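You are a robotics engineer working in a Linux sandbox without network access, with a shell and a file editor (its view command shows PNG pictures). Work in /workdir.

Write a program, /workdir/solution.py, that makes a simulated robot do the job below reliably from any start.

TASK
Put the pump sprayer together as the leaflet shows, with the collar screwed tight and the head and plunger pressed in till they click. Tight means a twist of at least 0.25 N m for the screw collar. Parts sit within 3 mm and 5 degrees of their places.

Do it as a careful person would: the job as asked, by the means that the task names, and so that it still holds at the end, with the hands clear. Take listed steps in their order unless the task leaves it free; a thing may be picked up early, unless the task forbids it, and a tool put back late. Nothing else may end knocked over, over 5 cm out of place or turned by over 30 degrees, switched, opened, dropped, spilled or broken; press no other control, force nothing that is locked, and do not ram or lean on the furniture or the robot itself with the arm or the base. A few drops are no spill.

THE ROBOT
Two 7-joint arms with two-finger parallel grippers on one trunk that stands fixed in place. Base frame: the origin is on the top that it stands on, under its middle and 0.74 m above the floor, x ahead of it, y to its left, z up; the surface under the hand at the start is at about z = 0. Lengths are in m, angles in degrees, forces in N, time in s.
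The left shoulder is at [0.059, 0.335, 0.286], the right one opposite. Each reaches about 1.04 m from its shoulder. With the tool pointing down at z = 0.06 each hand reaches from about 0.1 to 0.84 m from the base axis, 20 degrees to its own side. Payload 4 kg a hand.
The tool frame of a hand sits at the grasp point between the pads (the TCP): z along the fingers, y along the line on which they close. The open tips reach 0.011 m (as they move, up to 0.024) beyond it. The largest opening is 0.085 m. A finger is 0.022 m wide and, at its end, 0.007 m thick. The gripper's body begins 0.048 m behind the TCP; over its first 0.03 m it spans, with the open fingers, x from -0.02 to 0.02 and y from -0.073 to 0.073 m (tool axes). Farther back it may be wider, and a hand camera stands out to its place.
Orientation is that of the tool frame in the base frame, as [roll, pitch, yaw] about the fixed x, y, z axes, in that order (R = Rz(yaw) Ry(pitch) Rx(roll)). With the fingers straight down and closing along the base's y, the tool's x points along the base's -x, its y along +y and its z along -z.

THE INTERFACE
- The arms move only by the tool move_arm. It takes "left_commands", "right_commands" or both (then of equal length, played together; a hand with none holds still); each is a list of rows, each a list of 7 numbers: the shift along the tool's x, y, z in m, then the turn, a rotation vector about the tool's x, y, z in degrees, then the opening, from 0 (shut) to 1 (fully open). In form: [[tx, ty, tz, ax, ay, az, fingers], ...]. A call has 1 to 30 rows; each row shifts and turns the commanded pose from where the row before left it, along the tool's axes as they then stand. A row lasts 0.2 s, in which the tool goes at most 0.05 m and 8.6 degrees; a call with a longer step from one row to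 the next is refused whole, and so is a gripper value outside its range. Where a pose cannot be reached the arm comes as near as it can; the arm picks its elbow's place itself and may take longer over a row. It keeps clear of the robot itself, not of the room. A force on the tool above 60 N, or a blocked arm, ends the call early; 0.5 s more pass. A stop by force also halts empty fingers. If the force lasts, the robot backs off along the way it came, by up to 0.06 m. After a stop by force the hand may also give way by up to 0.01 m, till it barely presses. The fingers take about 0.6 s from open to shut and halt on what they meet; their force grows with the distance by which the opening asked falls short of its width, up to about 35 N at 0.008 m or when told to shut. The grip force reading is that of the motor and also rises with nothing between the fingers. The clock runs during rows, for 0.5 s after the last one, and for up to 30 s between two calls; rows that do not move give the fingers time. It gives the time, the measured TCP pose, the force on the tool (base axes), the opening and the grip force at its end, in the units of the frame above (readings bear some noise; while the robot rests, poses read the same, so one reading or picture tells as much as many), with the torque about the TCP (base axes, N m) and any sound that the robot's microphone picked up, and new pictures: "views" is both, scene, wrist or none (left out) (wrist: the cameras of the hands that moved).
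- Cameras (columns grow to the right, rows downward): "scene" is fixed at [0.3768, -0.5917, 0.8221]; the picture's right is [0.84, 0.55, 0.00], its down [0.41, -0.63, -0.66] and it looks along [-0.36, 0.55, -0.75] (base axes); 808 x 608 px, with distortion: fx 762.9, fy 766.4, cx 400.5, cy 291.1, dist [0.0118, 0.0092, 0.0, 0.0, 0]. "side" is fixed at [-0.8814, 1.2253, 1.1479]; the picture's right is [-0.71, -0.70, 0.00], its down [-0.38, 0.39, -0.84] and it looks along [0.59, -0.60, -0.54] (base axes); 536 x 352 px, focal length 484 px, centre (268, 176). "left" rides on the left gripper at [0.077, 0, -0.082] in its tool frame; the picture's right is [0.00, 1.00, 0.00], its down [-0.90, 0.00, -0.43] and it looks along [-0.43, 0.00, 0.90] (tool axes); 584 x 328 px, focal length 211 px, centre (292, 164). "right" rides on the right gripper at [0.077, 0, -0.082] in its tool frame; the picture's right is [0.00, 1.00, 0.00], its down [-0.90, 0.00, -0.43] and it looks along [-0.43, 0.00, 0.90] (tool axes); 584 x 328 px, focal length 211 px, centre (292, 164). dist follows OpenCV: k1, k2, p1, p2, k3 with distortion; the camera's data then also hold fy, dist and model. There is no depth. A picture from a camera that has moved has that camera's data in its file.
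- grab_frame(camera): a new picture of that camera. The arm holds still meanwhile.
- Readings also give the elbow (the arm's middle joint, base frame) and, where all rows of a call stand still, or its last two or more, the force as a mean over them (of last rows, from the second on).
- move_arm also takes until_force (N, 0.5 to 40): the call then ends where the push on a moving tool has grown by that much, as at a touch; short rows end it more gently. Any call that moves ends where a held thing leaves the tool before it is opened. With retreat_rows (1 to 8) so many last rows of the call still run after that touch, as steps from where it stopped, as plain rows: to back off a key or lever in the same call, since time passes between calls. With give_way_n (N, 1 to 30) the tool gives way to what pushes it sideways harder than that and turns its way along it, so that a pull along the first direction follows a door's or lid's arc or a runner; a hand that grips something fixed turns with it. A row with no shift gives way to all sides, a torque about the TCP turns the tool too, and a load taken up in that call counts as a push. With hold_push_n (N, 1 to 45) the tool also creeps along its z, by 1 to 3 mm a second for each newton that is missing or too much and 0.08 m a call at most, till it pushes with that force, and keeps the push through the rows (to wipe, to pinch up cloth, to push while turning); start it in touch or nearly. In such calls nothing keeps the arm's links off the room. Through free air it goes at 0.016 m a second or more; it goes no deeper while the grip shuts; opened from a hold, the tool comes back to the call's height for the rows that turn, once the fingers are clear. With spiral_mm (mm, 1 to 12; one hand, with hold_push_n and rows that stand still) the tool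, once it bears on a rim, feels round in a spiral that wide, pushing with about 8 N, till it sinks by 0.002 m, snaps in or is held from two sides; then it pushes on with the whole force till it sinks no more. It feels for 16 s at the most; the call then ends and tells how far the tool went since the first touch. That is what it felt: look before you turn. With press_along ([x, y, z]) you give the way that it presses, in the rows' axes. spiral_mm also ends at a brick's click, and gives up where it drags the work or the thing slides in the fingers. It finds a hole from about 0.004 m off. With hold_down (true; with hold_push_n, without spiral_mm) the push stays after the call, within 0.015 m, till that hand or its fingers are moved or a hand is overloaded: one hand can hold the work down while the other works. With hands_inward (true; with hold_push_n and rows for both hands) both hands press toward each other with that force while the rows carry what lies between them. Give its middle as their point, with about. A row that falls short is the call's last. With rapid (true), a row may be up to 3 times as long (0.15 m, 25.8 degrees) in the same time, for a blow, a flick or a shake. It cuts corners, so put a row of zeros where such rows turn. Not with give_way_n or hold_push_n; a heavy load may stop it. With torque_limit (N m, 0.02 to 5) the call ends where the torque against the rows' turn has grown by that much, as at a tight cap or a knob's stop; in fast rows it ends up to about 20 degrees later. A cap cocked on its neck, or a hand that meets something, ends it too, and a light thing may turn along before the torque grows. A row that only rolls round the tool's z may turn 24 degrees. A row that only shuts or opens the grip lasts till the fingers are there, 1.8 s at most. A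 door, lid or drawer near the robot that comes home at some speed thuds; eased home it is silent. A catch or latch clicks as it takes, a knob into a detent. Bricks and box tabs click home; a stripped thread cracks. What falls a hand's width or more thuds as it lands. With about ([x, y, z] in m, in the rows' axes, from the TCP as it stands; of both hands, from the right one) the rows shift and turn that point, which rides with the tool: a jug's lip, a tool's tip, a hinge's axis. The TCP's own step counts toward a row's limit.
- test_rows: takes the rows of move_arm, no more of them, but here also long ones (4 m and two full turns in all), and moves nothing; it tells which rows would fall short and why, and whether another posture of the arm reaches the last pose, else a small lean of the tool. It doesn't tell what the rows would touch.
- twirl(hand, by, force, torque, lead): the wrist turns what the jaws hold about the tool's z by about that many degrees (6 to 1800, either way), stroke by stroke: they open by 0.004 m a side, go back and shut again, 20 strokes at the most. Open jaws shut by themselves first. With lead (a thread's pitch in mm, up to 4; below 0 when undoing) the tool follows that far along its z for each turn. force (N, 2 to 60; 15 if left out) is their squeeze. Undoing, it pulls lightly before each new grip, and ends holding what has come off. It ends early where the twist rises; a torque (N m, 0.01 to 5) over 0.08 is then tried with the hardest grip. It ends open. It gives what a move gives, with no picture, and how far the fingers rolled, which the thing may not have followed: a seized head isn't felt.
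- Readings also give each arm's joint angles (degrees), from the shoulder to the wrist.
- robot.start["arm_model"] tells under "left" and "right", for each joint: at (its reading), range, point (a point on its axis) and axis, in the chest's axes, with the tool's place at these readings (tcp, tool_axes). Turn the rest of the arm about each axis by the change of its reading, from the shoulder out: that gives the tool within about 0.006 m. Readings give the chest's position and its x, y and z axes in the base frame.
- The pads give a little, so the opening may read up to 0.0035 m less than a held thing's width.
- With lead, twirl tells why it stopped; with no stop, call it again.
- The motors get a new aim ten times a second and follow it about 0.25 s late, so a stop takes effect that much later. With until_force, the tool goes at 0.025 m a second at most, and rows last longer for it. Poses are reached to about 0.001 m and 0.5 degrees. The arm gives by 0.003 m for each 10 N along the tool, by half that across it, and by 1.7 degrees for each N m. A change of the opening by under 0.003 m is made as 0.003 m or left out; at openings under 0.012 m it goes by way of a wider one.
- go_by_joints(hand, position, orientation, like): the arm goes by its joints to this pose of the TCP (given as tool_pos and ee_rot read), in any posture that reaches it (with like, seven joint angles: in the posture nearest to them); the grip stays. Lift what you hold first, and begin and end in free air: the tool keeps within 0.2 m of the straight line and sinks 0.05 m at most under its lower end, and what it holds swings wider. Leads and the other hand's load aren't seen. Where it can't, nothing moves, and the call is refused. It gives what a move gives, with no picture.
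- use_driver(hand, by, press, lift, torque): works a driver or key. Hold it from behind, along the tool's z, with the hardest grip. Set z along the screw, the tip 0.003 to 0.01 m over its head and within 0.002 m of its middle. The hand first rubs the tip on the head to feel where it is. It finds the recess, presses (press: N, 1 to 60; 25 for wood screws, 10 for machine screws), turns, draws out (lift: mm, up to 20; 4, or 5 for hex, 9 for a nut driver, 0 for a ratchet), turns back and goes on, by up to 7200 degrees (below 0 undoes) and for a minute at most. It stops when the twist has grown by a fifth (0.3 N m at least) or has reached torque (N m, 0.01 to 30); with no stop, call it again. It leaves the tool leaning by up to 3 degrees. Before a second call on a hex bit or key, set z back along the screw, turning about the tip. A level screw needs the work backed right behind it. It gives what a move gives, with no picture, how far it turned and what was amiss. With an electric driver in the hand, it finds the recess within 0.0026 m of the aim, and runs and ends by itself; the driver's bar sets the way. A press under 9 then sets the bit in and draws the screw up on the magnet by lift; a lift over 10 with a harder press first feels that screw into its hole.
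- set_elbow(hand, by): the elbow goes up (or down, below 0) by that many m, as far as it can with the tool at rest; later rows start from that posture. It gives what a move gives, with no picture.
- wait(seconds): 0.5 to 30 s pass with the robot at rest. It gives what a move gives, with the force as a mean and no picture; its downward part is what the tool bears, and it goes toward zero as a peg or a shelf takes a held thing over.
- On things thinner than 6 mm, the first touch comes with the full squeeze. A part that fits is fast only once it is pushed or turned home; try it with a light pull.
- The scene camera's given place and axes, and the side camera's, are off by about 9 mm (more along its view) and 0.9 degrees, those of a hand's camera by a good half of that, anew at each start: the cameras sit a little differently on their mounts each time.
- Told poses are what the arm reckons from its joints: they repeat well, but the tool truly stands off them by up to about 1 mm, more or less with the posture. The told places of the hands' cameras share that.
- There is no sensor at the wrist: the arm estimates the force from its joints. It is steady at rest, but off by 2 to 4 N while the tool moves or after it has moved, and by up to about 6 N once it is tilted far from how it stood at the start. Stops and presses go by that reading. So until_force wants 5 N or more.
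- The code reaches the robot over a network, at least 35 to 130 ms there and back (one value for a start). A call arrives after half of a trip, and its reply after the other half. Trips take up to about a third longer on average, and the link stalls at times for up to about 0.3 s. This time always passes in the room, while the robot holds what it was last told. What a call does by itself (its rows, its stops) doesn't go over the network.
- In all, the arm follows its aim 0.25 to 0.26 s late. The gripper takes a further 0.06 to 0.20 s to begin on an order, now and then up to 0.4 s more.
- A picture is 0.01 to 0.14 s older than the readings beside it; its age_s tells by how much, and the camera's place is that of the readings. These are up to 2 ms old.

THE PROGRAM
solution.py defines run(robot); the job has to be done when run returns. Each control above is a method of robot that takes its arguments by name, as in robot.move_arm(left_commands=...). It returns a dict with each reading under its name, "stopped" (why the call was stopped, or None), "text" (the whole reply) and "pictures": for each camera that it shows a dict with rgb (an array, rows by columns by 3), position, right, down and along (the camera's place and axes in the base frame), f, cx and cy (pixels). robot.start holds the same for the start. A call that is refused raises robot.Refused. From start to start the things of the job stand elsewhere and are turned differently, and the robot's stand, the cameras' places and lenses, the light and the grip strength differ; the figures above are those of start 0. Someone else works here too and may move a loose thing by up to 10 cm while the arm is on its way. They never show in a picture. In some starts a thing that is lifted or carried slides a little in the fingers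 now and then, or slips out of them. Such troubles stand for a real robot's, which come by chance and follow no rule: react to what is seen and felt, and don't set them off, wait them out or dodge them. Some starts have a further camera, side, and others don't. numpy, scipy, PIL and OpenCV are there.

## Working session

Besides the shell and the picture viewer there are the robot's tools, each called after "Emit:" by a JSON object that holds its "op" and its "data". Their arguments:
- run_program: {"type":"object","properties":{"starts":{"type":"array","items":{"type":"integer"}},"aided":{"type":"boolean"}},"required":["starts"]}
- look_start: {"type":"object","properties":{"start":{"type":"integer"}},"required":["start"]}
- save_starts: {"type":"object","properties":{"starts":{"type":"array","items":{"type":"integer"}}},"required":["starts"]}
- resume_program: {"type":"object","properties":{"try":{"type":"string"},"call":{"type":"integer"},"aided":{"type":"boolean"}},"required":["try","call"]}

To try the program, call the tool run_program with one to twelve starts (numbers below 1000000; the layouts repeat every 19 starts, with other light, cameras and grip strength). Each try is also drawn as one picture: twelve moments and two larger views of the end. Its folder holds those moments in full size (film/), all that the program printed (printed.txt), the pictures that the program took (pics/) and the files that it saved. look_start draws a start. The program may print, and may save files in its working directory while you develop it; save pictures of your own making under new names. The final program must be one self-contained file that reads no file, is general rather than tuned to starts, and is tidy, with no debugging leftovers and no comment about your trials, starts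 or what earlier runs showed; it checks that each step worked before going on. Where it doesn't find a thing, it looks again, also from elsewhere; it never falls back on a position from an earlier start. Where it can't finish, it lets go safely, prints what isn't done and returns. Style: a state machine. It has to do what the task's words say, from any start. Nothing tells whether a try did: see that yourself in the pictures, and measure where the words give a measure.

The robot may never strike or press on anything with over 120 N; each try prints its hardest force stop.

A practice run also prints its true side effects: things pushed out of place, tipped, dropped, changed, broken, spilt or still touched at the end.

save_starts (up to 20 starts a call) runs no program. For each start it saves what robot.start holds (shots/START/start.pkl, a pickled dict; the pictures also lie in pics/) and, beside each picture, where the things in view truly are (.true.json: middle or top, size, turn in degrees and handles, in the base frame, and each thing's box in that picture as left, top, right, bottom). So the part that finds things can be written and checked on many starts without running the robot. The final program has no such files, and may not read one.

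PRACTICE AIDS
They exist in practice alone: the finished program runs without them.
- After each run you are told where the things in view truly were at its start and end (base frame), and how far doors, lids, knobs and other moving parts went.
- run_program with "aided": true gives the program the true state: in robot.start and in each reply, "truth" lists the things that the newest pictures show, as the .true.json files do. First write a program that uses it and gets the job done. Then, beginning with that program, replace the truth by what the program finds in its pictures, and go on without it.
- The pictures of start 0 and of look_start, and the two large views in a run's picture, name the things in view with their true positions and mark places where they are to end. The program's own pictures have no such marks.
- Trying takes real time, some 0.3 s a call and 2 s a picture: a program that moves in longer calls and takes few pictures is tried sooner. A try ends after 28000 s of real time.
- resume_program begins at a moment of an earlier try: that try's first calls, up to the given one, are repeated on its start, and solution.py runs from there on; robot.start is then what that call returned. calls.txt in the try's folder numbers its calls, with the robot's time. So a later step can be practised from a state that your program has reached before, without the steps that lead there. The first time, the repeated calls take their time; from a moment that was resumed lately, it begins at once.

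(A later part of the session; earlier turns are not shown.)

Emit:
{"op": "run_program", "data": {"starts": [610,612,613,614,615,616,617,618,619,620,621,622]}}

```text
start 610: the program ran to its end; ended at 578 s after 179 calls; force stops 0; side effects: none; picture: runs/054_start610/film.png
truly, at the start (base frame, m): neck seal middle [0.111, 0.189, 0.006], turned -61.0 degrees; pump barrel middle [0.23, 0.27, 0.092], turned -90.0 degrees; screw collar middle [0.132, -0.137, 0.011], turned -85.0 degrees; sprayer head middle [0.25, -0.248, 0.025], turned -90.0 degrees; pump plunger middle [0.23, 0.21, 0.099], turned -90.0 degrees; sprayer leaflet middle [0.483, -0.043, 0.133], turned -74.0 degrees; glass polish tub middle [0.58, 0.52, 0.045], turned -72.0 degrees; sprayer bottle middle [0.21, 0.0, 0.069], turned -90.0 degrees
truly, at the end (base frame, m): pump barrel middle [0.211, -0.001, 0.095], turned -83.0 degrees; screw collar middle [0.21, 0.0, 0.13], turned -92.0 degrees; sprayer head middle [0.211, 0.001, 0.157], turned -90.0 degrees; pump plunger middle [0.211, -0.001, 0.142], turned -121.0 degrees; glass polish tub middle [0.58, 0.52, 0.045], turned -72.0 degrees
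The sprayer is assembled.

start 612: the program ran to its end; ended at 653 s after 203 calls; force stops 0; side effects: none; picture: runs/054_start612/film.png
truly, at the start (base frame, m): neck seal middle [0.162, 0.144, 0.006], turned -112.0 degrees; pump barrel middle [0.23, 0.27, 0.092], turned -90.0 degrees; screw collar middle [0.011, -0.11, 0.011], turned -68.0 degrees; sprayer head middle [0.25, -0.248, 0.025], turned -90.0 degrees; pump plunger middle [0.23, 0.21, 0.099], turned -90.0 degrees; sprayer leaflet middle [0.501, -0.122, 0.133], turned -81.0 degrees; sprayer bottle middle [0.21, 0.0, 0.069], turned -90.0 degrees
truly, at the end (base frame, m): neck seal middle [0.21, 0.001, 0.127], turned -125.0 degrees; pump barrel middle [0.21, 0.001, 0.095], turned -89.0 degrees; screw collar middle [0.21, 0.0, 0.13], turned -47.0 degrees; sprayer head middle [0.21, 0.003, 0.157], turned -90.0 degrees; pump plunger middle [0.21, 0.001, 0.142], turned -120.0 degrees; glass polish tub middle [0.58, 0.52, 0.045], turned -72.0 degrees
take (collar): it is not where it was last seen
The sprayer is assembled.

start 613: the program ran to its end; ended at 567 s after 177 calls; force stops 0; side effects: none; picture: runs/054_start613/film.png
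truly, at the start (base frame, m): neck seal middle [0.032, 0.084, 0.006], turned -73.0 degrees; pump barrel middle [0.23, 0.27, 0.092], turned -90.0 degrees; screw collar middle [0.072, -0.177, 0.011], turned -78.0 degrees; sprayer head middle [0.25, -0.248, 0.025], turned -90.0 degrees; pump plunger middle [0.23, 0.21, 0.099], turned -90.0 degrees; sprayer leaflet middle [0.443, 0.076, 0.133], turned -91.0 degrees; sprayer bottle middle [0.21, 0.0, 0.069], turned -90.0 degrees
truly, at the end (base frame, m): pump barrel middle [0.21, 0.0, 0.095], turned -82.0 degrees; screw collar middle [0.21, 0.0, 0.13], turned -68.0 degrees; sprayer head middle [0.209, 0.002, 0.157], turned -90.0 degrees; pump plunger middle [0.21, 0.0, 0.142], turned -119.0 degrees; glass polish tub middle [0.58, 0.52, 0.045], turned -72.0 degrees
The sprayer is assembled.

start 614: the program ran to its end; ended at 576 s after 179 calls; force stops 0; side effects: none; picture: runs/054_start614/film.png
truly, at the start (base frame, m): neck seal middle [0.095, 0.065, 0.006], turned -108.0 degrees; pump barrel middle [0.23, 0.27, 0.092], turned -90.0 degrees; screw collar middle [0.103, -0.151, 0.011], turned -61.0 degrees; sprayer head middle [0.25, -0.248, 0.025], turned -90.0 degrees; pump plunger middle [0.23, 0.21, 0.099], turned -90.0 degrees; sprayer leaflet middle [0.447, 0.098, 0.133], turned -98.0 degrees; sprayer bottle middle [0.21, 0.0, 0.069], turned -90.0 degrees
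truly, at the end (base frame, m): pump barrel middle [0.209, 0.0, 0.095], turned -89.0 degrees; screw collar middle [0.21, -0.001, 0.13], turned -42.0 degrees; sprayer head middle [0.209, 0.002, 0.156], turned -90.0 degrees; pump plunger middle [0.209, 0.0, 0.142], turned -121.0 degrees; glass polish tub middle [0.58, 0.52, 0.045], turned -72.0 degrees
The sprayer is assembled.

start 615: the program ran to its end; ended at 580 s after 180 calls; force stops 0; side effects: none; picture: runs/054_start615/film.png
truly, at the start (base frame, m): neck seal middle [0.212, 0.108, 0.006], turned -67.0 degrees; pump barrel middle [0.23, 0.27, 0.092], turned -90.0 degrees; screw collar middle [0.013, -0.108, 0.011], turned -66.0 degrees; sprayer head middle [0.25, -0.248, 0.025], turned -90.0 degrees; pump plunger middle [0.23, 0.21, 0.099], turned -90.0 degrees; sprayer leaflet middle [0.481, 0.056, 0.133], turned -101.0 degrees; sprayer bottle middle [0.21, 0.0, 0.069], turned -90.0 degrees; glass polish tub middle [0.58, 0.52, 0.045], turned -72.0 degrees
truly, at the end (base frame, m): neck seal middle [0.21, -0.001, 0.127], turned -77.0 degrees; pump barrel middle [0.21, -0.001, 0.095], turned -89.0 degrees; screw collar middle [0.21, 0.0, 0.13], turned -43.0 degrees; sprayer head middle [0.21, 0.001, 0.157], turned -90.0 degrees; pump plunger middle [0.21, -0.001, 0.142], turned -121.0 degrees; glass polish tub middle [0.58, 0.52, 0.045], turned -72.0 degrees
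The sprayer is assembled.

start 616: the program ran to its end; ended at 628 s after 196 calls; force stops 0; side effects: none; picture: runs/054_start616/film.png
truly, at the start (base frame, m): neck seal middle [0.081, 0.244, 0.006], turned -93.0 degrees; pump barrel middle [0.23, 0.27, 0.092], turned -90.0 degrees; screw collar middle [0.089, -0.197, 0.011], turned -69.0 degrees; sprayer head middle [0.25, -0.248, 0.025], turned -90.0 degrees; pump plunger middle [0.23, 0.21, 0.099], turned -90.0 degrees; sprayer leaflet middle [0.467, -0.084, 0.133], turned -70.0 degrees; sprayer bottle middle [0.21, 0.0, 0.069], turned -90.0 degrees; glass polish tub middle [0.58, 0.52, 0.045], turned -72.0 degrees
truly, at the end (base frame, m): neck seal middle [0.21, -0.001, 0.127], turned -96.0 degrees; screw collar middle [0.21, 0.0, 0.13], turned -47.0 degrees; sprayer head middle [0.21, 0.001, 0.156], turned -90.0 degrees; pump plunger middle [0.21, -0.001, 0.142], turned -120.0 degrees; glass polish tub middle [0.58, 0.52, 0.045], turned -72.0 degrees
The sprayer is assembled.

start 617: the program ran to its end; ended at 576 s after 180 calls; force stops 0; side effects: none; picture: runs/054_start617/film.png
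truly, at the start (base frame, m): neck seal middle [0.145, 0.13, 0.006], turned -110.0 degrees; pump barrel middle [0.23, 0.17, 0.092], turned -90.0 degrees; screw collar middle [0.036, -0.176, 0.011], turned -91.0 degrees; sprayer head middle [0.25, -0.348, 0.025], turned -90.0 degrees; pump plunger middle [0.23, 0.11, 0.099], turned -90.0 degrees; sprayer leaflet middle [0.503, -0.011, 0.133], turned -98.0 degrees; sprayer bottle middle [0.21, -0.1, 0.069], turned -90.0 degrees; glass polish tub middle [0.58, 0.42, 0.045], turned -72.0 degrees
truly, at the end (base frame, m): neck seal middle [0.209, -0.101, 0.127], turned -138.0 degrees; pump barrel middle [0.21, -0.1, 0.095], turned -89.0 degrees; screw collar middle [0.21, -0.1, 0.13], turned -72.0 degrees; sprayer head middle [0.21, -0.098, 0.157], turned -90.0 degrees; pump plunger middle [0.21, -0.1, 0.142], turned -100.0 degrees
The sprayer is assembled.

start 618: the program ran to its end; ended at 628 s after 193 calls; force stops 0; side effects: none; picture: runs/054_start618/film.png
truly, at the start (base frame, m): neck seal middle [0.139, 0.11, 0.006], turned -58.0 degrees; pump barrel middle [0.23, 0.27, 0.092], turned -90.0 degrees; screw collar middle [0.11, -0.227, 0.011], turned -52.0 degrees; sprayer head middle [0.25, -0.248, 0.025], turned -90.0 degrees; pump plunger middle [0.23, 0.21, 0.099], turned -90.0 degrees; sprayer bottle middle [0.21, 0.0, 0.069], turned -90.0 degrees; sprayer leaflet middle [0.531, 0.068, 0.133], turned -90.0 degrees
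truly, at the end (base frame, m): neck seal middle [0.211, 0.001, 0.127], turned -62.0 degrees; pump barrel middle [0.211, 0.001, 0.095], turned -87.0 degrees; screw collar middle [0.21, 0.0, 0.13], turned -63.0 degrees; sprayer head middle [0.211, 0.003, 0.157], turned -90.0 degrees; pump plunger middle [0.211, 0.001, 0.142], turned -120.0 degrees
approach (collar): it is not where it was last seen
The sprayer is assembled.

start 619: the program ran to its end; ended at 510 s after 155 calls; force stops 0; side effects: none; picture: runs/054_start619/film.png
truly, at the start (base frame, m): neck seal middle [0.168, 0.168, 0.006], turned -108.0 degrees; pump barrel middle [0.23, 0.27, 0.092], turned -90.0 degrees; screw collar middle [0.129, -0.101, 0.011], turned -94.0 degrees; sprayer head middle [0.25, -0.248, 0.025], turned -90.0 degrees; pump plunger middle [0.23, 0.21, 0.099], turned -90.0 degrees; sprayer leaflet middle [0.404, -0.103, 0.133], turned -90.0 degrees; sprayer bottle middle [0.21, 0.0, 0.069], turned -90.0 degrees; glass polish tub middle [0.58, 0.52, 0.045], turned -72.0 degrees
truly, at the end (base frame, m): neck seal middle [0.3, 0.005, 0.014], turned -90.0 degrees; pump barrel middle [0.23, 0.27, 0.092], turned -90.0 degrees; screw collar middle [0.129, -0.101, 0.011], turned -94.0 degrees; sprayer head middle [0.25, -0.248, 0.025], turned -90.0 degrees; pump plunger middle [0.23, 0.21, 0.099], turned -90.0 degrees; glass polish tub middle [0.58, 0.52, 0.045], turned -72.0 degrees
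take (seal): the fingers closed on nothing
search (seal): the seal is nowhere to be seen
search (seal): the seal is nowhere to be seen
approach (seal): there is no way to take it
Not done: seal, barrel, collar, head, plunger.

start 620: the program ran to its end; ended at 593 s after 183 calls; force stops 0; side effects: none; picture: runs/054_start620/film.png
truly, at the start (base frame, m): neck seal middle [0.055, 0.111, 0.006], turned -81.0 degrees; pump barrel middle [0.23, 0.27, 0.092], turned -90.0 degrees; screw collar middle [0.034, -0.103, 0.011], turned -82.0 degrees; sprayer head middle [0.25, -0.248, 0.025], turned -90.0 degrees; pump plunger middle [0.23, 0.21, 0.099], turned -90.0 degrees; sprayer leaflet middle [0.452, -0.031, 0.133], turned -74.0 degrees; sprayer bottle middle [0.21, 0.0, 0.069], turned -90.0 degrees; glass polish tub middle [0.58, 0.52, 0.045], turned -72.0 degrees
truly, at the end (base frame, m): neck seal middle [0.21, 0.0, 0.127], turned -107.0 degrees; pump barrel middle [0.21, 0.001, 0.095], turned -88.0 degrees; screw collar middle [0.21, 0.0, 0.13], turned -65.0 degrees; sprayer head middle [0.21, 0.003, 0.157], turned -90.0 degrees; pump plunger middle [0.21, 0.001, 0.142], turned -120.0 degrees; glass polish tub middle [0.58, 0.52, 0.045], turned -72.0 degrees
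The sprayer is assembled.

start 621: the program ran to its end; ended at 628 s after 197 calls; force stops 0; side effects: none; picture: runs/054_start621/film.png
truly, at the start (base frame, m): neck seal middle [0.115, 0.158, 0.006], turned -56.0 degrees; pump barrel middle [0.23, 0.27, 0.092], turned -90.0 degrees; screw collar middle [0.167, -0.179, 0.011], turned -122.0 degrees; sprayer head middle [0.25, -0.248, 0.025], turned -90.0 degrees; pump plunger middle [0.23, 0.21, 0.099], turned -90.0 degrees; sprayer leaflet middle [0.482, 0.116, 0.133], turned -72.0 degrees; sprayer bottle middle [0.21, 0.0, 0.069], turned -90.0 degrees
truly, at the end (base frame, m): neck seal middle [0.21, 0.0, 0.127], turned -90.0 degrees; pump barrel middle [0.21, 0.0, 0.095], turned -82.0 degrees; screw collar middle [0.21, 0.0, 0.13], turned -125.0 degrees; sprayer head middle [0.209, 0.002, 0.157], turned -90.0 degrees; pump plunger middle [0.21, 0.0, 0.142], turned -120.0 degrees; glass polish tub middle [0.58, 0.52, 0.045], turned -72.0 degrees
take (seal): it is not where it was last seen
The sprayer is assembled.

start 622: the program ran to its end; ended at 231 s after 110 calls; force stops 0; side effects: none; picture: runs/054_start622/film.png
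truly, at the start (base frame, m): neck seal middle [0.13, 0.23, 0.006], turned -97.0 degrees; pump barrel middle [0.23, 0.27, 0.092], turned -90.0 degrees; screw collar middle [0.111, -0.144, 0.011], turned -113.0 degrees; sprayer head middle [0.25, -0.248, 0.025], turned -90.0 degrees; pump plunger middle [0.23, 0.21, 0.099], turned -90.0 degrees; sprayer leaflet middle [0.394, 0.057, 0.133], turned -90.0 degrees; sprayer bottle middle [0.21, 0.0, 0.069], turned -90.0 degrees
truly, at the end (base frame, m): neck seal middle [0.13, 0.23, 0.006], turned -100.0 degrees; pump barrel middle [0.23, 0.27, 0.092], turned -90.0 degrees; screw collar middle [0.111, -0.144, 0.011], turned -113.0 degrees; sprayer head middle [0.25, -0.248, 0.025], turned -90.0 degrees; pump plunger middle [0.23, 0.21, 0.099], turned -90.0 degrees; sprayer bottle middle [0.21, 0.0, 0.069], turned -90.0 degrees; sprayer leaflet middle [0.394, 0.057, 0.133], turned -90.0 degrees; glass polish tub middle [0.58, 0.52, 0.045], turned -72.0 degrees
carry (seal): the right arm has no free way
carry (seal): the right arm has no free way
carry (seal): the right arm has no free way
search (seal): the right arm has no free way
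recover (seal): the right arm fell short
recover (seal): the right arm fell short
recover (seal): the right arm fell short
recover (seal): the right arm fell short
recover (seal): the right arm fell short
recover (seal): the right arm fell short
recover (seal): the right arm fell short
recover (seal): the right arm fell short
recover (seal): the right arm fell short
recover (seal): the right arm fell short
recover (seal): the right arm fell short
recover (seal): the right arm fell short
recover (seal): the right arm fell short
recover (seal): the right arm fell short
recover (seal): the right arm fell short
recover (seal): the right arm fell short
recover (seal): the right arm fell short
recover (seal): the right arm fell short
recover (seal): the right arm fell short
recover (seal): the right arm fell short
recover (seal): the right arm fell short
recover (seal): the right arm fell short
recover (seal): the right arm fell short
recover (seal): the right arm fell short
recover (seal): the right arm fell short
recover (seal): the right arm fell short
recover (seal): the right arm fell short
give_up (seal): the right arm fell short
Not done: seal, barrel, collar, head, plunger.
```

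```bash
cd /workdir; ls; ls dev dev/p; wc -l dev/p/*; ls runs 2>/dev/null | tail -30
```

```text
dev
pics
rect_leaf.py
runs
shots
solution.py
start0
v
dev:
autofit.py
base.py
build.sh
cal1.py
calls.py
cases.py
data.py
dims.py
e1.py
e10.py
e2.py
e3.py
e4.py
e5.py
e6.py
e7.py
e8.py
e9.py
e_drop.py
final.py
geo1.py
held.py
kin.py
logger.py
mont.py
notes.py
offline.py
p
p_old
p_v2
p_v3
p_v4
pic.py
refcal.py
refmounts.pkl
resume.py
selfmounts.pkl
show.py
sim.py
t1.py
t_cal.py
t_cal2.py
t_fallen.py
t_grip.py
t_lean.py
t_loose.py
t_map.py
t_nudge.py
t_plan.py
t_plans.py
t_route.py
t_search.py
t_sight.py
t_spins.py
t_survey.py
t_tight.py
t_track.py
t_track2.py
t_track3.py
trace.py
truth.py
x_drop.py
x_drop2.py

dev/p:
10_geometry.py
15_parts.py
20_arm.py
30_plan.py
40_shapes.py
45_vision.py
50_finding.py
60_machine.py
  223 dev/p/10_geometry.py
  111 dev/p/15_parts.py
  121 dev/p/20_arm.py
  241 dev/p/30_plan.py
  139 dev/p/40_shapes.py
  216 dev/p/45_vision.py
  193 dev/p/50_finding.py
  504 dev/p/60_machine.py
 1748 total
052_start518
052_start519
052_start520
052_start521
052_start522
052_start523
053_start600
053_start601
053_start602
053_start603
053_start604
053_start605
053_start606
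053_start607
053_start608
053_start609
053_start610
053_start611
054_start610
054_start612
054_start613
054_start614
054_start615
054_start616
054_start617
054_start618
054_start619
054_start620
054_start621
054_start622
```

```bash
cd /workdir; cat dev/p/10_* dev/p/15_* dev/p/20_*
```

```text
"""Assembles the pump sprayer: seal, barrel, screw collar, head and plunger, in the leaflet's order.

Lengths are in metres, angles in degrees and poses are 4 x 4 matrices in the base frame.
A part's frame sits in the middle of its top face, with z up along its axis.
"""
import collections
import heapq
import itertools
import math
from dataclasses import dataclass

import cv2
import numpy as np
from scipy.optimize import least_squares
from scipy.spatial.transform import Rotation


class Setback(Exception):
    """A step did not work out; the state machine decides what to try next."""
    cost = 1


class DeadEnd(Setback):
    """Every way to do a step has been weighed or tried in vain."""
    cost = 20


class Blocked(Setback):
    """An arm could not go the way that was planned."""


# ---------------------------------------------------------------- geometry

UP = np.array([0.0, 0.0, 1.0])


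def frame(position=(0, 0, 0), axes=None):
    pose = np.eye(4)
    pose[:3, 3] = position
    if axes is not None:
        pose[:3, :3] = axes
    return pose


def shift(x=0.0, y=0.0, z=0.0):
    return frame((x, y, z))


def turn(axis, degrees):
    return frame(axes=Rotation.from_euler(axis, degrees, degrees=True).as_matrix())


def raised(pose, height):
    return shift(z=height) @ pose


def pointing_down(position, heading, lean=0.0):
    """A tool pose with the fingers down and the camera standing out toward the heading."""
    return frame(position) @ turn("z", heading) @ turn("x", 180) @ turn("y", lean)


def twisted(twist):
    """The pose for a shift and a rotation vector in degrees, or a stack of poses for rows of them."""
    poses = np.tile(np.eye(4), (*twist.shape[:-1], 1, 1))
    poses[..., :3, 3] = twist[..., :3]
    poses[..., :3, :3] = Rotation.from_rotvec(twist[..., 3:], degrees=True).as_matrix()
    return poses


def twist_of(pose):
    return np.r_[pose[:3, 3], Rotation.from_matrix(pose[:3, :3]).as_rotvec(degrees=True)]


def moved(pose, points):
    """Points carried by a pose, or by each of a stack of poses."""
    offset = pose[:3, 3] if pose.ndim == 2 else pose[:, None, :3, 3]
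    return np.asarray(points) @ np.swapaxes(pose[..., :3, :3], -1, -2) + offset


def bearing(vector):
    return math.degrees(math.atan2(vector[1], vector[0]))


def wrapped(angle, period=360.0):
    return (angle + period / 2) % period - period / 2


def unit(vectors):
    return vectors / np.linalg.norm(vectors, axis=-1, keepdims=True)


def tilt(poses):
    """The angle between the vertical and the z axis of a pose, or of each of a stack of poses."""
    return np.degrees(np.arccos(np.clip(poses[..., 2, 2], -1, 1)))


def angle_between(a, b):
    return float(np.linalg.norm(twist_of(np.linalg.inv(a) @ b)[3:]))


def gap(a, b):
    """The level distance between two poses."""
    return float(np.linalg.norm(a[:2, 3] - b[:2, 3]))


class Solids:
    """Boxes with rounded edges; a rod is such a box without width."""

    def __init__(self):
        self.poses, self.halves, self.radii = [], [], []

    def box(self, pose, low, high, radius=0.0):
        low, high = np.array(low, float), np.array(high, float)
        self.poses.append(pose @ frame((low + high) / 2))
        self.halves.append((high - low) / 2)
        self.radii.append(radius)

    def rod(self, start, end, radius):
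        along = np.subtract(end, start)
        axes = Rotation.align_vectors([along], [UP])[0].as_matrix()
        self.box(frame(start, axes), (0, 0, 0), (0, 0, np.linalg.norm(along)), radius)

    def distance(self, points):
        poses = np.array(self.poses)
        local = (points[None] - poses[:, None, :3, 3]) @ poses[:, :3, :3]
        beyond = np.abs(local) - np.array(self.halves)[:, None]
        each = np.linalg.norm(np.maximum(beyond, 0), axis=2) + np.minimum(beyond.max(2), 0)
        return (each - np.array(self.radii)[:, None]).min(0)


class Chain:
    """The kinematics of one arm, from the robot's own description (joint angles in radians)."""

    def __init__(self, model, chest):
        self.rest = np.radians(model["at"])
        self.limits = np.radians(model["range"])
        self.points = moved(chest, model["point"])
        self.axes = unit(np.array(model["axis"])) @ chest[:3, :3].T
        tool_axes = Rotation.from_matrix(np.array(model["tool_axes"]).T).as_matrix()
        self.tool = chest @ frame(model["tcp"], tool_axes)
        self.cross = np.cross(np.eye(3)[None], self.axes[:, None])
        self.shoulder = self.points[1]

    def forward(self, joints):
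        """The tool's pose, and a point on each joint's axis with that axis."""
        angles = (joints - self.rest)[:, None, None]
        turns = np.eye(3) + np.sin(angles) * self.cross + (1 - np.cos(angles)) * self.cross @ self.cross
        spin, offset = np.eye(3), np.zeros(3)
        points, axes = np.empty((7, 3)), np.empty((7, 3))
        for i in range(7):
            points[i], axes[i] = spin @ self.points[i] + offset, spin @ self.axes[i]
            spin = spin @ turns[i]
            offset = points[i] - spin @ self.points[i]
        return frame(offset, spin) @ self.tool, points, axes

    def solve(self, goal, seed):
        """Joint angles for a pose, with the upper arm's roll as in the seed; None if out of reach."""
        joints = np.array(seed, float)
        for _ in range(50):
            pose, points, axes = self.forward(joints)
            twist = cv2.Rodrigues(goal[:3, :3] @ pose[:3, :3].T)[0].ravel()
            error = np.r_[goal[:3, 3] - pose[:3, 3], 0.3 * twist, 0.1 * (seed[2] - joints[2])]
            if np.abs(error).max() < 2e-4:
                joints = wrapped(joints, 2 * np.pi)
                spare = np.minimum(joints - self.limits[:, 0], self.limits[:, 1] - joints)
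                straight = joints[3] < math.radians(15)
                return None if straight or spare.min() < math.radians(3) else joints
            slope = np.vstack([np.cross(axes, pose[:3, 3] - points).T, 0.3 * axes.T, 0.1 * np.eye(7)[2]])
            step = np.linalg.solve(slope.T @ slope + 1e-5 * np.eye(7), slope.T @ error)
            joints += step * min(1.0, 0.4 / np.abs(step).max())
        return None

    def posture(self, goal):
        """The plain elbow-up posture for a pose, or None."""
        wrist = moved(goal, (0, 0, -WRIST_TO_TOOL))
        swing = math.radians(bearing(wrist - self.shoulder)) * np.sign(self.axes[0, 2])
        seed = np.array([swing, 0.4, 0.0, 1.6, 0.0, 1.1, 0.0])
        seed[6] = math.radians(wrapped(bearing(self.forward(seed)[0][:3, 0]) - bearing(goal[:3, 0])))
        return self.solve(goal, seed)


# ---------------------------------------------------------------- the hand's shape

WRIST_TO_TOOL = 0.309
FULL_OPENING = 0.085


def fingertip(width):
    """How far the fingertips reach beyond the tool point at this opening."""
    return math.sqrt(0.057 ** 2 - (width / 2 - 0.005) ** 2) - 0.0326


def finger_balls(width):
    """The fingers as rows of x, y, z and radius in the tool frame."""
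    return np.array([(x, side * (width / 2 + 0.006), fingertip(width) - back, 0.0075)
                     for side in (-1, 1) for x in (-0.005, 0.005) for back in (0.0075, 0.019, 0.031)])


def hand_balls(width):
    """The rest of the hand: linkage, palm, wrist and camera."""
    balls = [(0, 0, -back, 0.042) for back in (0.115, 0.145, 0.175, 0.205, 0.24, 0.275)]
    balls += [(0.083, 0, -0.094, 0.023), (0.055, 0, -0.112, 0.016)]
    balls += [(-0.044, 0, -0.09, 0.022), (-0.044, 0, -0.11, 0.022)]
    for side in (-1, 1):
        balls += [(0, side * (width / 2 + 0.02), fingertip(width) - 0.05, 0.018),
                  (0, side * 0.053, -0.055, 0.02), (0, side * 0.053, -0.078, 0.02),
                  (0, side * 0.015, -0.072, 0.028), (0.06, side * 0.028, -0.153, 0.026)]
    return np.array(balls)


def link_balls(points):
    """The upper arm and the forearm, given the points on the joints' axes."""
    shoulder, elbow, wrist = points[1], points[3], points[5]
    balls = [(*(shoulder + (elbow - shoulder) * s), 0.05) for s in np.linspace(0.3, 0.9, 5)]
    balls += [(*(elbow + (wrist - elbow) * s), 0.048) for s in np.linspace(0.2, 0.8, 4)]
    return np.array(balls + [(*elbow, 0.07), (*wrist, 0.06)])


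def clearance(solids, poses, balls):
    """The least distance between the solids and balls that ride on a pose, or on each of many poses."""
    centres = moved(poses, balls[:, :3])
    return (solids.distance(centres.reshape(-1, 3)).reshape(centres.shape[:-1]) - balls[:, 3]).min(-1)



# ---------------------------------------------------------------- the parts

@dataclass(frozen=True, eq=False)
class Handle:
    """A round place where the fingers can close on a part."""
    pose: np.ndarray    # its middle in the part's frame, with z along its axis
    width: float
    bite: float         # how far the fingertips reach past its middle
    leans: range = range(-70, 71, 5)    # of the tool against its axis
    headings: range = range(0, 360, 5)
    play: float = 0.022     # between it and the open fingers

    @property
    def opening(self):
        return self.width + self.play

    def grasp(self, heading, lean):
        """The tool's pose in the part's frame."""
        middle = (0, 0, 0.005 * abs(math.sin(math.radians(lean))))
        return self.pose @ pointing_down(middle, heading, lean) @ shift(z=self.bite - fingertip(self.width))

    def squared(self, grip):
        """The part's pose in the tool frame once the pads have centred this place and lie flat on it."""
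        held, between_pads = grip @ self.pose, (1, 0, 1)
        spin = Rotation.align_vectors([held[:3, 2] * between_pads], [held[:3, 2]])[0].as_matrix()
        return frame(held[:3, 3] * between_pads, spin @ held[:3, :3]) @ np.linalg.inv(self.pose)


@dataclass(frozen=True, eq=False)
class Part:
    name: str
    host: str           # the thing on whose axis it goes
    handle: Handle      # by which it is put in
    spares: tuple       # handles by which it can be moved when it has fallen
    stored: float       # the height of the top face where it waits
    lift: float         # how far it has to rise to come free
    gates: tuple        # heights of the top face over the neck at which an edge has to find a hole
    seat: float         # the height of the top face over the neck when it is in place
    push: float         # the force that takes it home
    balls: tuple        # its shape, as rows of x, y, z and radius
    rests: tuple        # the ways to rest on the table, the handiest first
    clicks: bool = False
    spins: range = range(0, 360, 20)    # the angles about its axis at which it may go in


def resting(height, tip=0.0, roll=0.0):
    return shift(z=height) @ turn("y", tip) @ turn("x", roll)


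def crosswise(axis, width, heights):
    """Handles along a rod, which the fingers take from the side."""
    leans = (*range(-120, -59, 10), *range(60, 121, 10))
    return tuple(Handle(axis @ shift(z=height), width, min(0.008, 0.002 + width / 3), leans) for height in heights)


LANCE = resting(-0.0122, tip=90)

SEAL = Part("seal", "bottle", Handle(shift(z=-0.003), 0.040, 0.005, play=0.012),
            spares=(Handle(resting(-0.009, 180), 0.030, 0.004),),
            stored=0.012, lift=0.04, gates=(0.012,), seat=0.004, push=8.0,
            balls=((0, 0, -0.012, 0.02),),
            rests=(resting(0.012), resting(0, 180)))
BARREL = Part("barrel", "bottle", Handle(shift(z=-0.016), 0.024, 0.012),
              spares=crosswise(frame(), 0.025, (-0.06, -0.088)) + crosswise(frame(), 0.0065, (-0.12, -0.145)),
              stored=0.170, lift=0.135, gates=(0.160, 0.106), seat=0.044, push=10.0,
              balls=((0, 0, -0.012, 0.013), (0, 0, -0.038, 0.02), (0, 0, -0.065, 0.013), (0, 0, -0.09, 0.013),
                     (0, 0, -0.12, 0.008), (0, 0, -0.148, 0.008), (0, 0, -0.16, 0.008)),
              rests=(resting(0.024, 83.4), resting(0.072, 64), resting(0.112, 46), resting(0.013, 100),
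                     resting(0.156), resting(0.286)),
              spins=range(0, 360, 90))  # at other angles to the head, the two bind
COLLAR = Part("collar", "barrel", Handle(shift(z=-0.009), 0.052, 0.008),
              spares=(Handle(resting(-0.013, 180), 0.052, 0.008),),
              stored=0.022, lift=0.04, gates=(0.066, 0.047, 0.030), seat=0.021, push=8.0,
              balls=((0, 0, -0.018, 0.028),),
              rests=(resting(0.022), resting(0, 180)))
HEAD = Part("head", "barrel", Handle(shift(z=-0.012), 0.038, 0.011, headings=(0, 180)),
            spares=crosswise(LANCE, 0.011, (0.034, 0.058)),
            stored=0.040, lift=0.05, gates=(0.075,), seat=0.044, push=30.0, clicks=True, spins=range(1),
            balls=((0, 0, -0.018, 0.021), (-0.035, 0, -0.013, 0.014), (-0.06, 0, -0.013, 0.014),
                   (-0.083, 0, -0.013, 0.014), (0.035, 0, -0.013, 0.01), (0.06, 0, -0.013, 0.01),
                   (0.086, 0, -0.013, 0.01)),
            rests=(resting(0.031), resting(0.019, roll=90), resting(0.019, roll=-90), resting(0, roll=180)))
PLUNGER = Part("plunger", "head", Handle(shift(z=-0.009), 0.034, 0.009),
               spares=crosswise(frame(), 0.008, (-0.042, -0.065, -0.09)),
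               stored=0.158, lift=0.11, gates=(0.162,), seat=0.072, push=25.0, clicks=True,
               balls=((0, 0, -0.016, 0.018), (0, 0, -0.05, 0.011), (0, 0, -0.08, 0.011), (0, 0, -0.108, 0.011)),
               rests=(resting(0.018, 84.9), resting(0.118), resting(0.056, 65), resting(0.084, 47),
                      resting(0.016, 102), resting(0.248)))
STEPS = (SEAL, BARREL, COLLAR, HEAD, PLUNGER)

NECK_HEIGHT = 0.129
COLLAR_TIGHT = 0.012    # the collar's top over the neck once it is screwed down
THREAD_PITCH = 3.0      # mm
TIGHTENING = 0.4        # N m


def balls_at(part, pose):
    balls = np.array(part.balls)
    return np.c_[moved(pose, balls[:, :3]), balls[:, 3]]


def middle_of(part, pose):
    return balls_at(part, pose)[:, :3].mean(0)


def lift_from(part, pose):
    """How far to lift a part from this pose; one that stands high up is free already."""
    return min(part.lift, max(0.02, 0.31 - pose[2, 3]))


# ---------------------------------------------------------------- moving the arms

def check_free(reply):
    if reply["stopped"]:
        raise Blocked(f"a move was cut short: {reply['stopped']}")
    return reply


class Link:
    """The robot's controls, its latest readings and the sounds that it has heard."""

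    def __init__(self, robot):
        self.robot = robot
        self.readings = robot.start
        self.sounds = []

    def call(self, control, **arguments):
        try:
            reply = getattr(self.robot, control)(**arguments)
        except self.robot.Refused as refusal:
            raise Blocked(f"{control} was refused: {refusal}") from refusal
        if "left_tool_pos" in reply:
            self.readings = reply
        if reply.get("heard"):
            self.sounds.append(str(reply["heard"]))
        return reply


class Arm:
    """One arm with its gripper: readings and plain moves."""

    def __init__(self, link, side):
        start = link.readings
        self.link, self.side = link, side
        self.chain = Chain(start["arm_model"][side], frame(start["chest position"], np.array(start["chest axes"]).T))
        self.opening = FULL_OPENING
        self.camera = None
        outward = np.sign(self.chain.shoulder[1])
        self.rest = pointing_down((0.3, 0.6 * outward, 0.38), 45 * outward)

    def reading(self, name):
        return self.link.readings[f"{self.side}_{name}"]

    @property
    def pose(self):
        return frame(self.reading("tool_pos")) @ turn("xyz", self.reading("ee_rot"))

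    @property
    def joints(self):
        return np.radians(self.reading("joint angles"))

    @property
    def width(self):
        return self.reading("gripper_width")

    def rows(self, start, goal, step=0.04):
        way = goal[:3, 3] - start[:3, 3]
        spin = Rotation.from_matrix(start[:3, :3].T @ goal[:3, :3]).as_rotvec()
        count = max(1, math.ceil(np.linalg.norm(way) / step), math.ceil(math.degrees(np.linalg.norm(spin)) / 8))
        axes = [start[:3, :3] @ Rotation.from_rotvec(spin * i / count).as_matrix() for i in range(count)]
        return [[*(a.T @ way / count), *np.degrees(spin / count)] for a in axes]

    def commands(self, rows):
        fingers = min(1.0, self.opening / FULL_OPENING)
        return {f"{self.side}_commands": [[*map(float, row), fingers] for row in rows]}

    def move(self, rows, **options):
        for first in range(0, len(rows), 30):
            reply = self.link.call("move_arm", **self.commands(rows[first:first + 30]), **options)
            if any("out of reach" in key for key in reply):
                raise Blocked(f"the {self.side} arm fell short")
            if reply["stopped"]:
                break
        return reply

    def line(self, goal, step=0.04, **options):
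        return self.move(self.rows(self.pose, goal, step), **options)

    def pause(self, rows=1, **options):
        return self.move([[0] * 6] * rows, **options)

    def set_opening(self, width):
        self.opening = width
        return self.pause(2)

    def rise(self, height):
        """Goes straight up by so much, or as far as the arm reaches."""
        goals = (raised(self.pose, up) for up in np.arange(height, 0, -0.02))
        goal = next((pose for pose in goals if self.chain.solve(pose, self.joints) is not None), self.pose)
        return self.line(goal, step=0.02)

    def feel(self, goal, force):
        """Goes slowly toward a pose; tells whether something stopped the tool on the way."""
        return bool(self.line(goal, step=0.005, until_force=force)["stopped"])

    def press(self, force, rows, way=-UP, **options):
        return self.pause(rows, hold_push_n=force, press_along=(way @ self.pose[:3, :3]).tolist(), **options)

    def look(self):
        picture = self.pause(views="wrist")["pictures"][self.side]
        self.camera = self.camera or Camera(picture, self.pose)
        return View(picture, self.camera, self.pose, self.width)

    def swing(self, goal, joints):
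        """Turns the joints evenly to a posture, in legs so short that the robot does not pick another way."""
        legs = math.ceil(np.degrees(np.abs(joints - self.joints)[:6].max()) / 60)
        for posture in np.linspace(self.joints, joints, legs + 1)[1:-1]:
            check_free(self.swing_once(self.chain.forward(posture)[0], posture))
        return self.swing_once(goal, joints)

    def swing_once(self, goal, joints):
        """Goes by the joints, or has the tool trace that path if the robot will not."""
        angles = Rotation.from_matrix(goal[:3, :3]).as_euler("xyz", degrees=True)
        try:
            return self.link.call("go_by_joints", hand=self.side, position=goal[:3, 3].tolist(),
                                  orientation=angles.tolist(), like=np.degrees(joints).tolist())
        except Blocked:
            between = [self.chain.forward(each)[0] for each in np.linspace(self.joints, joints, 9)[1:-1]]
            path = [self.pose, *between, goal]
            return self.move([row for start, end in zip(path, path[1:]) for row in self.rows(start, end, 0.03)])
```

```bash
cd /workdir; cat dev/p/30_*
```

```text
# ---------------------------------------------------------------- planning

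LOOK_HEIGHT = 0.06
OPEN_AIR = np.array([0.25, 0.0, 0.38])      # high over the middle of the table
SPOTS = np.array([(x, y, 0.0) for x in np.arange(0.12, 0.37, 0.06) for y in np.arange(-0.24, 0.25, 0.06)])
ATTITUDES = np.array([pointing_down((0, 0, 0), 0, lean) @ turn("x", roll)
                      for lean in range(-40, 66, 5) for roll in range(-40, 41, 5) if abs(roll) + abs(lean) / 2 <= 40])


class Table(dict):
    """The poses of the things that have been seen, by name."""

    def covers(self, without):
        """The bodies that may hide a thing from a camera, each with its pose."""
        return [(body, pose) for name, pose in self.items() if name != without for body in SHAPES.get(name, ())]

    def solids(self, without=None):
        solids = Solids()
        solids.box(frame(), (0.68, -1, 0), (1, 1, 1))
        if "bottle" in self:
            solids.box(self["bottle"], (0, 0, -0.1), (0, 0, -0.057), 0.046)
            solids.box(self["bottle"], (0, 0, -0.03), (0, 0, -0.018), 0.02)
        if "nest" in self:
            solids.box(self["nest"], (-0.07, -0.07, -NECK_HEIGHT), (0.07, 0.07, -0.12))
            solids.box(self["nest"], (-0.056, -0.056, -NECK_HEIGHT), (0.056, 0.056, -0.1))
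        if "rack" in self:
            solids.box(self["rack"], (-0.044, -0.04, 0), (0.104, 0.04, 0.009))
            solids.box(self["rack"], (-0.04, -0.028, 0), (0.098, 0.028, 0.131))
        if "board" in self:
            solids.box(self["board"], (-0.093, -0.03, 0), (0.034, 0.03, 0.009))
        if "leaflet" in self:
            solids.box(self["leaflet"] @ turn("y", 30), (0, -0.22, 0), (0.1, 0.22, 0.32))
        for part in STEPS:
            if part.name in self and part is not without:
                for *centre, radius in part.balls:
                    solids.box(self[part.name], centre, centre, radius)
        return solids


class Space:
    """The room that one arm has to move in."""

    def __init__(self, arm, other_arm, other_joints, table, without=None):
        self.arm = arm
        self.things = table.solids(without)
        self.things.box(frame(), (-0.09, -0.03, 0), (0.067, 0.03, 0.102))
        self.body = Solids()
        self.body.rod((0, 0, 0), (0, 0, 0.03), 0.047)
        self.body.rod((0.005, 0, 0.1), (-0.27, 0, 1.0), 0.018)
        for each in (arm, other_arm):
            self.body.rod(each.chain.shoulder * (1, 1, 0), each.chain.shoulder, 0.05)
        points = other_arm.chain.forward(other_joints)[1]
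        for joint in (1, 3):
            self.body.rod(points[joint], points[joint + 2], 0.055)
        room = np.minimum(self.things.distance(SPOTS), self.body.distance(SPOTS))
        self.free_spots = SPOTS[np.argsort(-room)[:4]]
        self.things.box(frame(), (-1, -1, -0.1), (1, 1, 0))

    def spare(self, poses, width, joints=None, load=None, caution=0.0):
        """The least room left, beyond the safety margins, with the tool at a pose or at each of many."""
        fingers, hand = finger_balls(width), hand_balls(width)
        if load is not None:
            hand = np.r_[hand, load]
        tips = clearance(self.things, poses, fingers) - 0.0015      # they may come close to what lies below them
        flanks = clearance(self.things, raised(poses, 0.01), fingers) - 0.001 - 2 * caution
        spare = np.min([np.where(tips < 0, tips, flanks),
                        clearance(self.things, poses, hand) - 0.002 - 1.25 * caution,
                        clearance(self.body, poses, np.r_[fingers, hand]) - 0.011], axis=0)
        if joints is not None:
            links = link_balls(self.arm.chain.forward(joints)[1])
            spare = min(spare, *(clearance(solids, frame(), links) - 0.01 for solids in (self.things, self.body)))
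        return spare

    def reach(self, pose, width, rise):
        """The postures at a pose and straight above it, with the least room on the way; None if out of reach."""
        postures = [self.arm.chain.posture(pose)]
        poses = [raised(pose, height) for height in np.linspace(0, rise, 4)]
        for each in poses[1:]:
            if postures[-1] is not None:
                postures.append(self.arm.chain.solve(each, postures[-1]))
        if postures[-1] is None:
            return None
        return postures, min(self.spare(each, width, joints) for each, joints in zip(poses, postures))

    def free_between(self, start, end, width, load):
        steps = max(2, math.ceil(math.degrees(np.abs(end - start)[:6].max()) / 2),
                    math.ceil(math.degrees(abs(end[6] - start[6])) / 8))
        return all(self.spare(self.arm.chain.forward(joints)[0], width, joints, load, caution=0.012) > 0
                   for joints in np.linspace(start, end, steps))

    def gateways(self, pose, joints, width, load):
        """Poses near this one that a straight move reaches, as (distance, pose, posture)."""
        inward = unit((OPEN_AIR - pose[:3, 3]) * (1, 1, 0) + (1e-6, 0, 0))
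        found = [(0.0, pose, joints)]
        for direction in (UP, -pose[:3, 2], unit(UP + inward)):
            posture = joints
            for distance in np.arange(0.02, 0.31, 0.02):
                gate = frame(direction * distance) @ pose
                posture = self.arm.chain.solve(gate, posture)
                if posture is None or (direction is not UP and self.spare(gate, width, posture, load) < 0):
                    break
                if round(distance * 100) % 6 == 4:
                    found.append((distance + 0.05 * (direction is not UP), gate, posture))
        return found

    def route(self, joints, goal, width, load):
        """A straight move out, a swing of the joints and a straight move in; None if there is none."""
        posture = self.arm.chain.posture(goal)
        if posture is None:
            return None
        exits = self.gateways(self.arm.chain.forward(joints)[0], joints, width, load)
        entries = self.gateways(goal, posture, width, load)
        for out, into in sorted(itertools.product(exits, entries), key=lambda pair: pair[0][0] + pair[1][0]):
            if self.free_between(out[2], into[2], width, load):
                return out, into
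        return None


def strain(postures):
    """A cost for postures close to the limits of the elbow and the wrist."""
    angles = np.degrees(postures)
    return (max(0, angles[:, 3].max() - 137) / 8 + max(0, 50 - angles[:, 3].min()) / 20
            + max(0, np.abs(angles[:, 6]).max() - 120) / 100)


def crowding(spare):
    return 200 * max(0.0, 0.012 - spare)


def travel(space, goal, load=None, detour=True):
    """Takes the tool to a pose in free air, clear of everything known.

    The arm picks its own elbow in a straight move, so the way is planned afresh after each one.
    """
    arm = space.arm
    for _ in range(4):
        route = space.route(arm.joints, goal, arm.width, load)
        if route is None:
            break
        (way_out, exit_pose, _), (way_in, entry_pose, posture) = route
        if way_out:
            check_free(arm.line(exit_pose))
            continue
        check_free(arm.swing(entry_pose, posture))
        if way_in:
            check_free(arm.line(goal, step=0.03))
        return
    if not detour:
        raise Blocked(f"the {arm.side} arm has no free way")
    travel(space, pointing_down(OPEN_AIR, bearing(OPEN_AIR - arm.chain.shoulder)), load, detour=False)
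    travel(space, goal, load, detour=False)


def viewpoints(space, point, spins):
    """Tool poses at a point, or as little above it as there is room, with the hand turned to each angle."""
    arm, found = space.arm, []
    for spin in sorted(spins, reverse=bool(arm.joints[6] < 0)):
        lowest = pointing_down(point, bearing(point - arm.chain.shoulder) + spin)
        for pose in (raised(lowest, up) for up in (0, 0.06, 0.12, 0.18)):
            if (way := space.reach(pose, FULL_OPENING, 0)) and way[1] > 0.005:
                found.append(pose)
                break
    return found


def best_placing(space, part, grasp, target, wrist):
    """The target of a held part, turned about the bottle's axis to suit the arm; None if there is no way."""
    options = []
    for spin in part.spins:
        turned = target @ turn("z", spin)
        way = space.reach(raised(turned, part.seat) @ grasp, part.handle.opening,
                          max(part.gates[0] - part.seat + 0.02, LOOK_HEIGHT))
        if way and way[1] >= 0:
            postures, spare = way
            options.append((strain(postures) + crowding(spare) + abs(postures[-1][6] - wrist) / 10, turned))
    return min(options, key=lambda option: option[0], default=(0, None))[1]


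def upset(part, grips):
    """How far a held part would be from its handiest way to rest, for each of the hand's attitudes over the table."""
    return np.abs(tilt(ATTITUDES @ grips[..., None, :, :]) - tilt(part.rests[0])) + (180 - tilt(ATTITUDES)) / 10


def layings(space, part, grip, opening):
    """The tool's poses that set a held part down on a free spot, beginning with its handiest way to rest."""
    for attitude in ATTITUDES[np.argsort(upset(part, grip))]:
        balls = balls_at(part, attitude @ grip)
        over_spot = frame((*-balls[0, :2], 0.003 - (balls[:, 2] - balls[:, 3]).min())) @ attitude
        poses = np.array([frame(spot) @ turn("z", heading) @ over_spot
                          for spot in space.free_spots for heading in range(0, 360, 45)])
        with_part = space.spare(raised(poses, 0.01), opening, load=balls_at(part, grip))
        for pose in poses[np.minimum(space.spare(poses, opening), with_part) >= 0]:
            way = space.reach(pose, opening, LOOK_HEIGHT)
            if way and way[1] >= 0 and strain(way[0]) < 1:
                yield pose


def grasps(spaces, busy_arm, part, place, handles, bother):
    """The ways in which an arm can take a part, as (space, handle, grasp, wrist angle), the easiest first.

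    The function bother rates a stack of grasps by how well they suit what comes next.
    """
    queue, order, rise = [], itertools.count(), max(lift_from(part, place), LOOK_HEIGHT)
    for handle, space in itertools.product(handles, spaces):
        candidates = np.array([handle.grasp(*angles) for angles in itertools.product(handle.headings, handle.leans)])
        costs = bother(candidates) + 0.5 * (space.arm is not busy_arm)
        spares = np.min([space.spare(raised(place, up) @ candidates, handle.opening) for up in (0, 0.03)], axis=0)
        queue += [(cost + crowding(spare), next(order), cost, space, handle, grasp, None)
                  for cost, spare, grasp in zip(costs, spares, candidates) if spare >= 0]
    heapq.heapify(queue)
    while queue:
        _, number, cost, space, handle, grasp, wrist = heapq.heappop(queue)
        if wrist is not None:
            yield space, handle, grasp, wrist
        elif (way := space.reach(place @ grasp, handle.opening, rise)) and way[1] >= 0:
            postures, spare = way
            total = cost + crowding(spare) + strain(postures) + abs(postures[0][6]) / 20
            heapq.heappush(queue, (total, number, cost, space, handle, grasp, postures[-1][6]))


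def direct_plans(spaces, busy_arm, part, place, target):
    """Ways to take a part so that it can be put in at once, as (arm, handle, grasp)."""
    def slant(candidates):
        angle = 180 - np.minimum(tilt(candidates), tilt(place @ candidates))
        return angle / 10 + 0.3 * (angle > 1) + 0.2 * (candidates[:, 2, 0] < -0.01)

    for space, handle, grasp, wrist in grasps(spaces, busy_arm, part, place, [part.handle], slant):
        if best_placing(space, part, grasp, target, wrist) is not None:
            yield space.arm, handle, grasp


def laying_plans(spaces, busy_arm, part, place):
    """Ways to take a part so that it can be set down more handily, as (arm, handle, grasp)."""
    def remainder(candidates):
        return upset(part, np.linalg.inv(candidates)).min(1) / 10 + (180 - tilt(place @ candidates)) / 30

    for space, handle, grasp, _ in grasps(spaces, busy_arm, part, place, part.spares, remainder):
        if next(layings(space, part, np.linalg.inv(grasp), handle.opening), None) is not None:
            yield space.arm, handle, grasp
```

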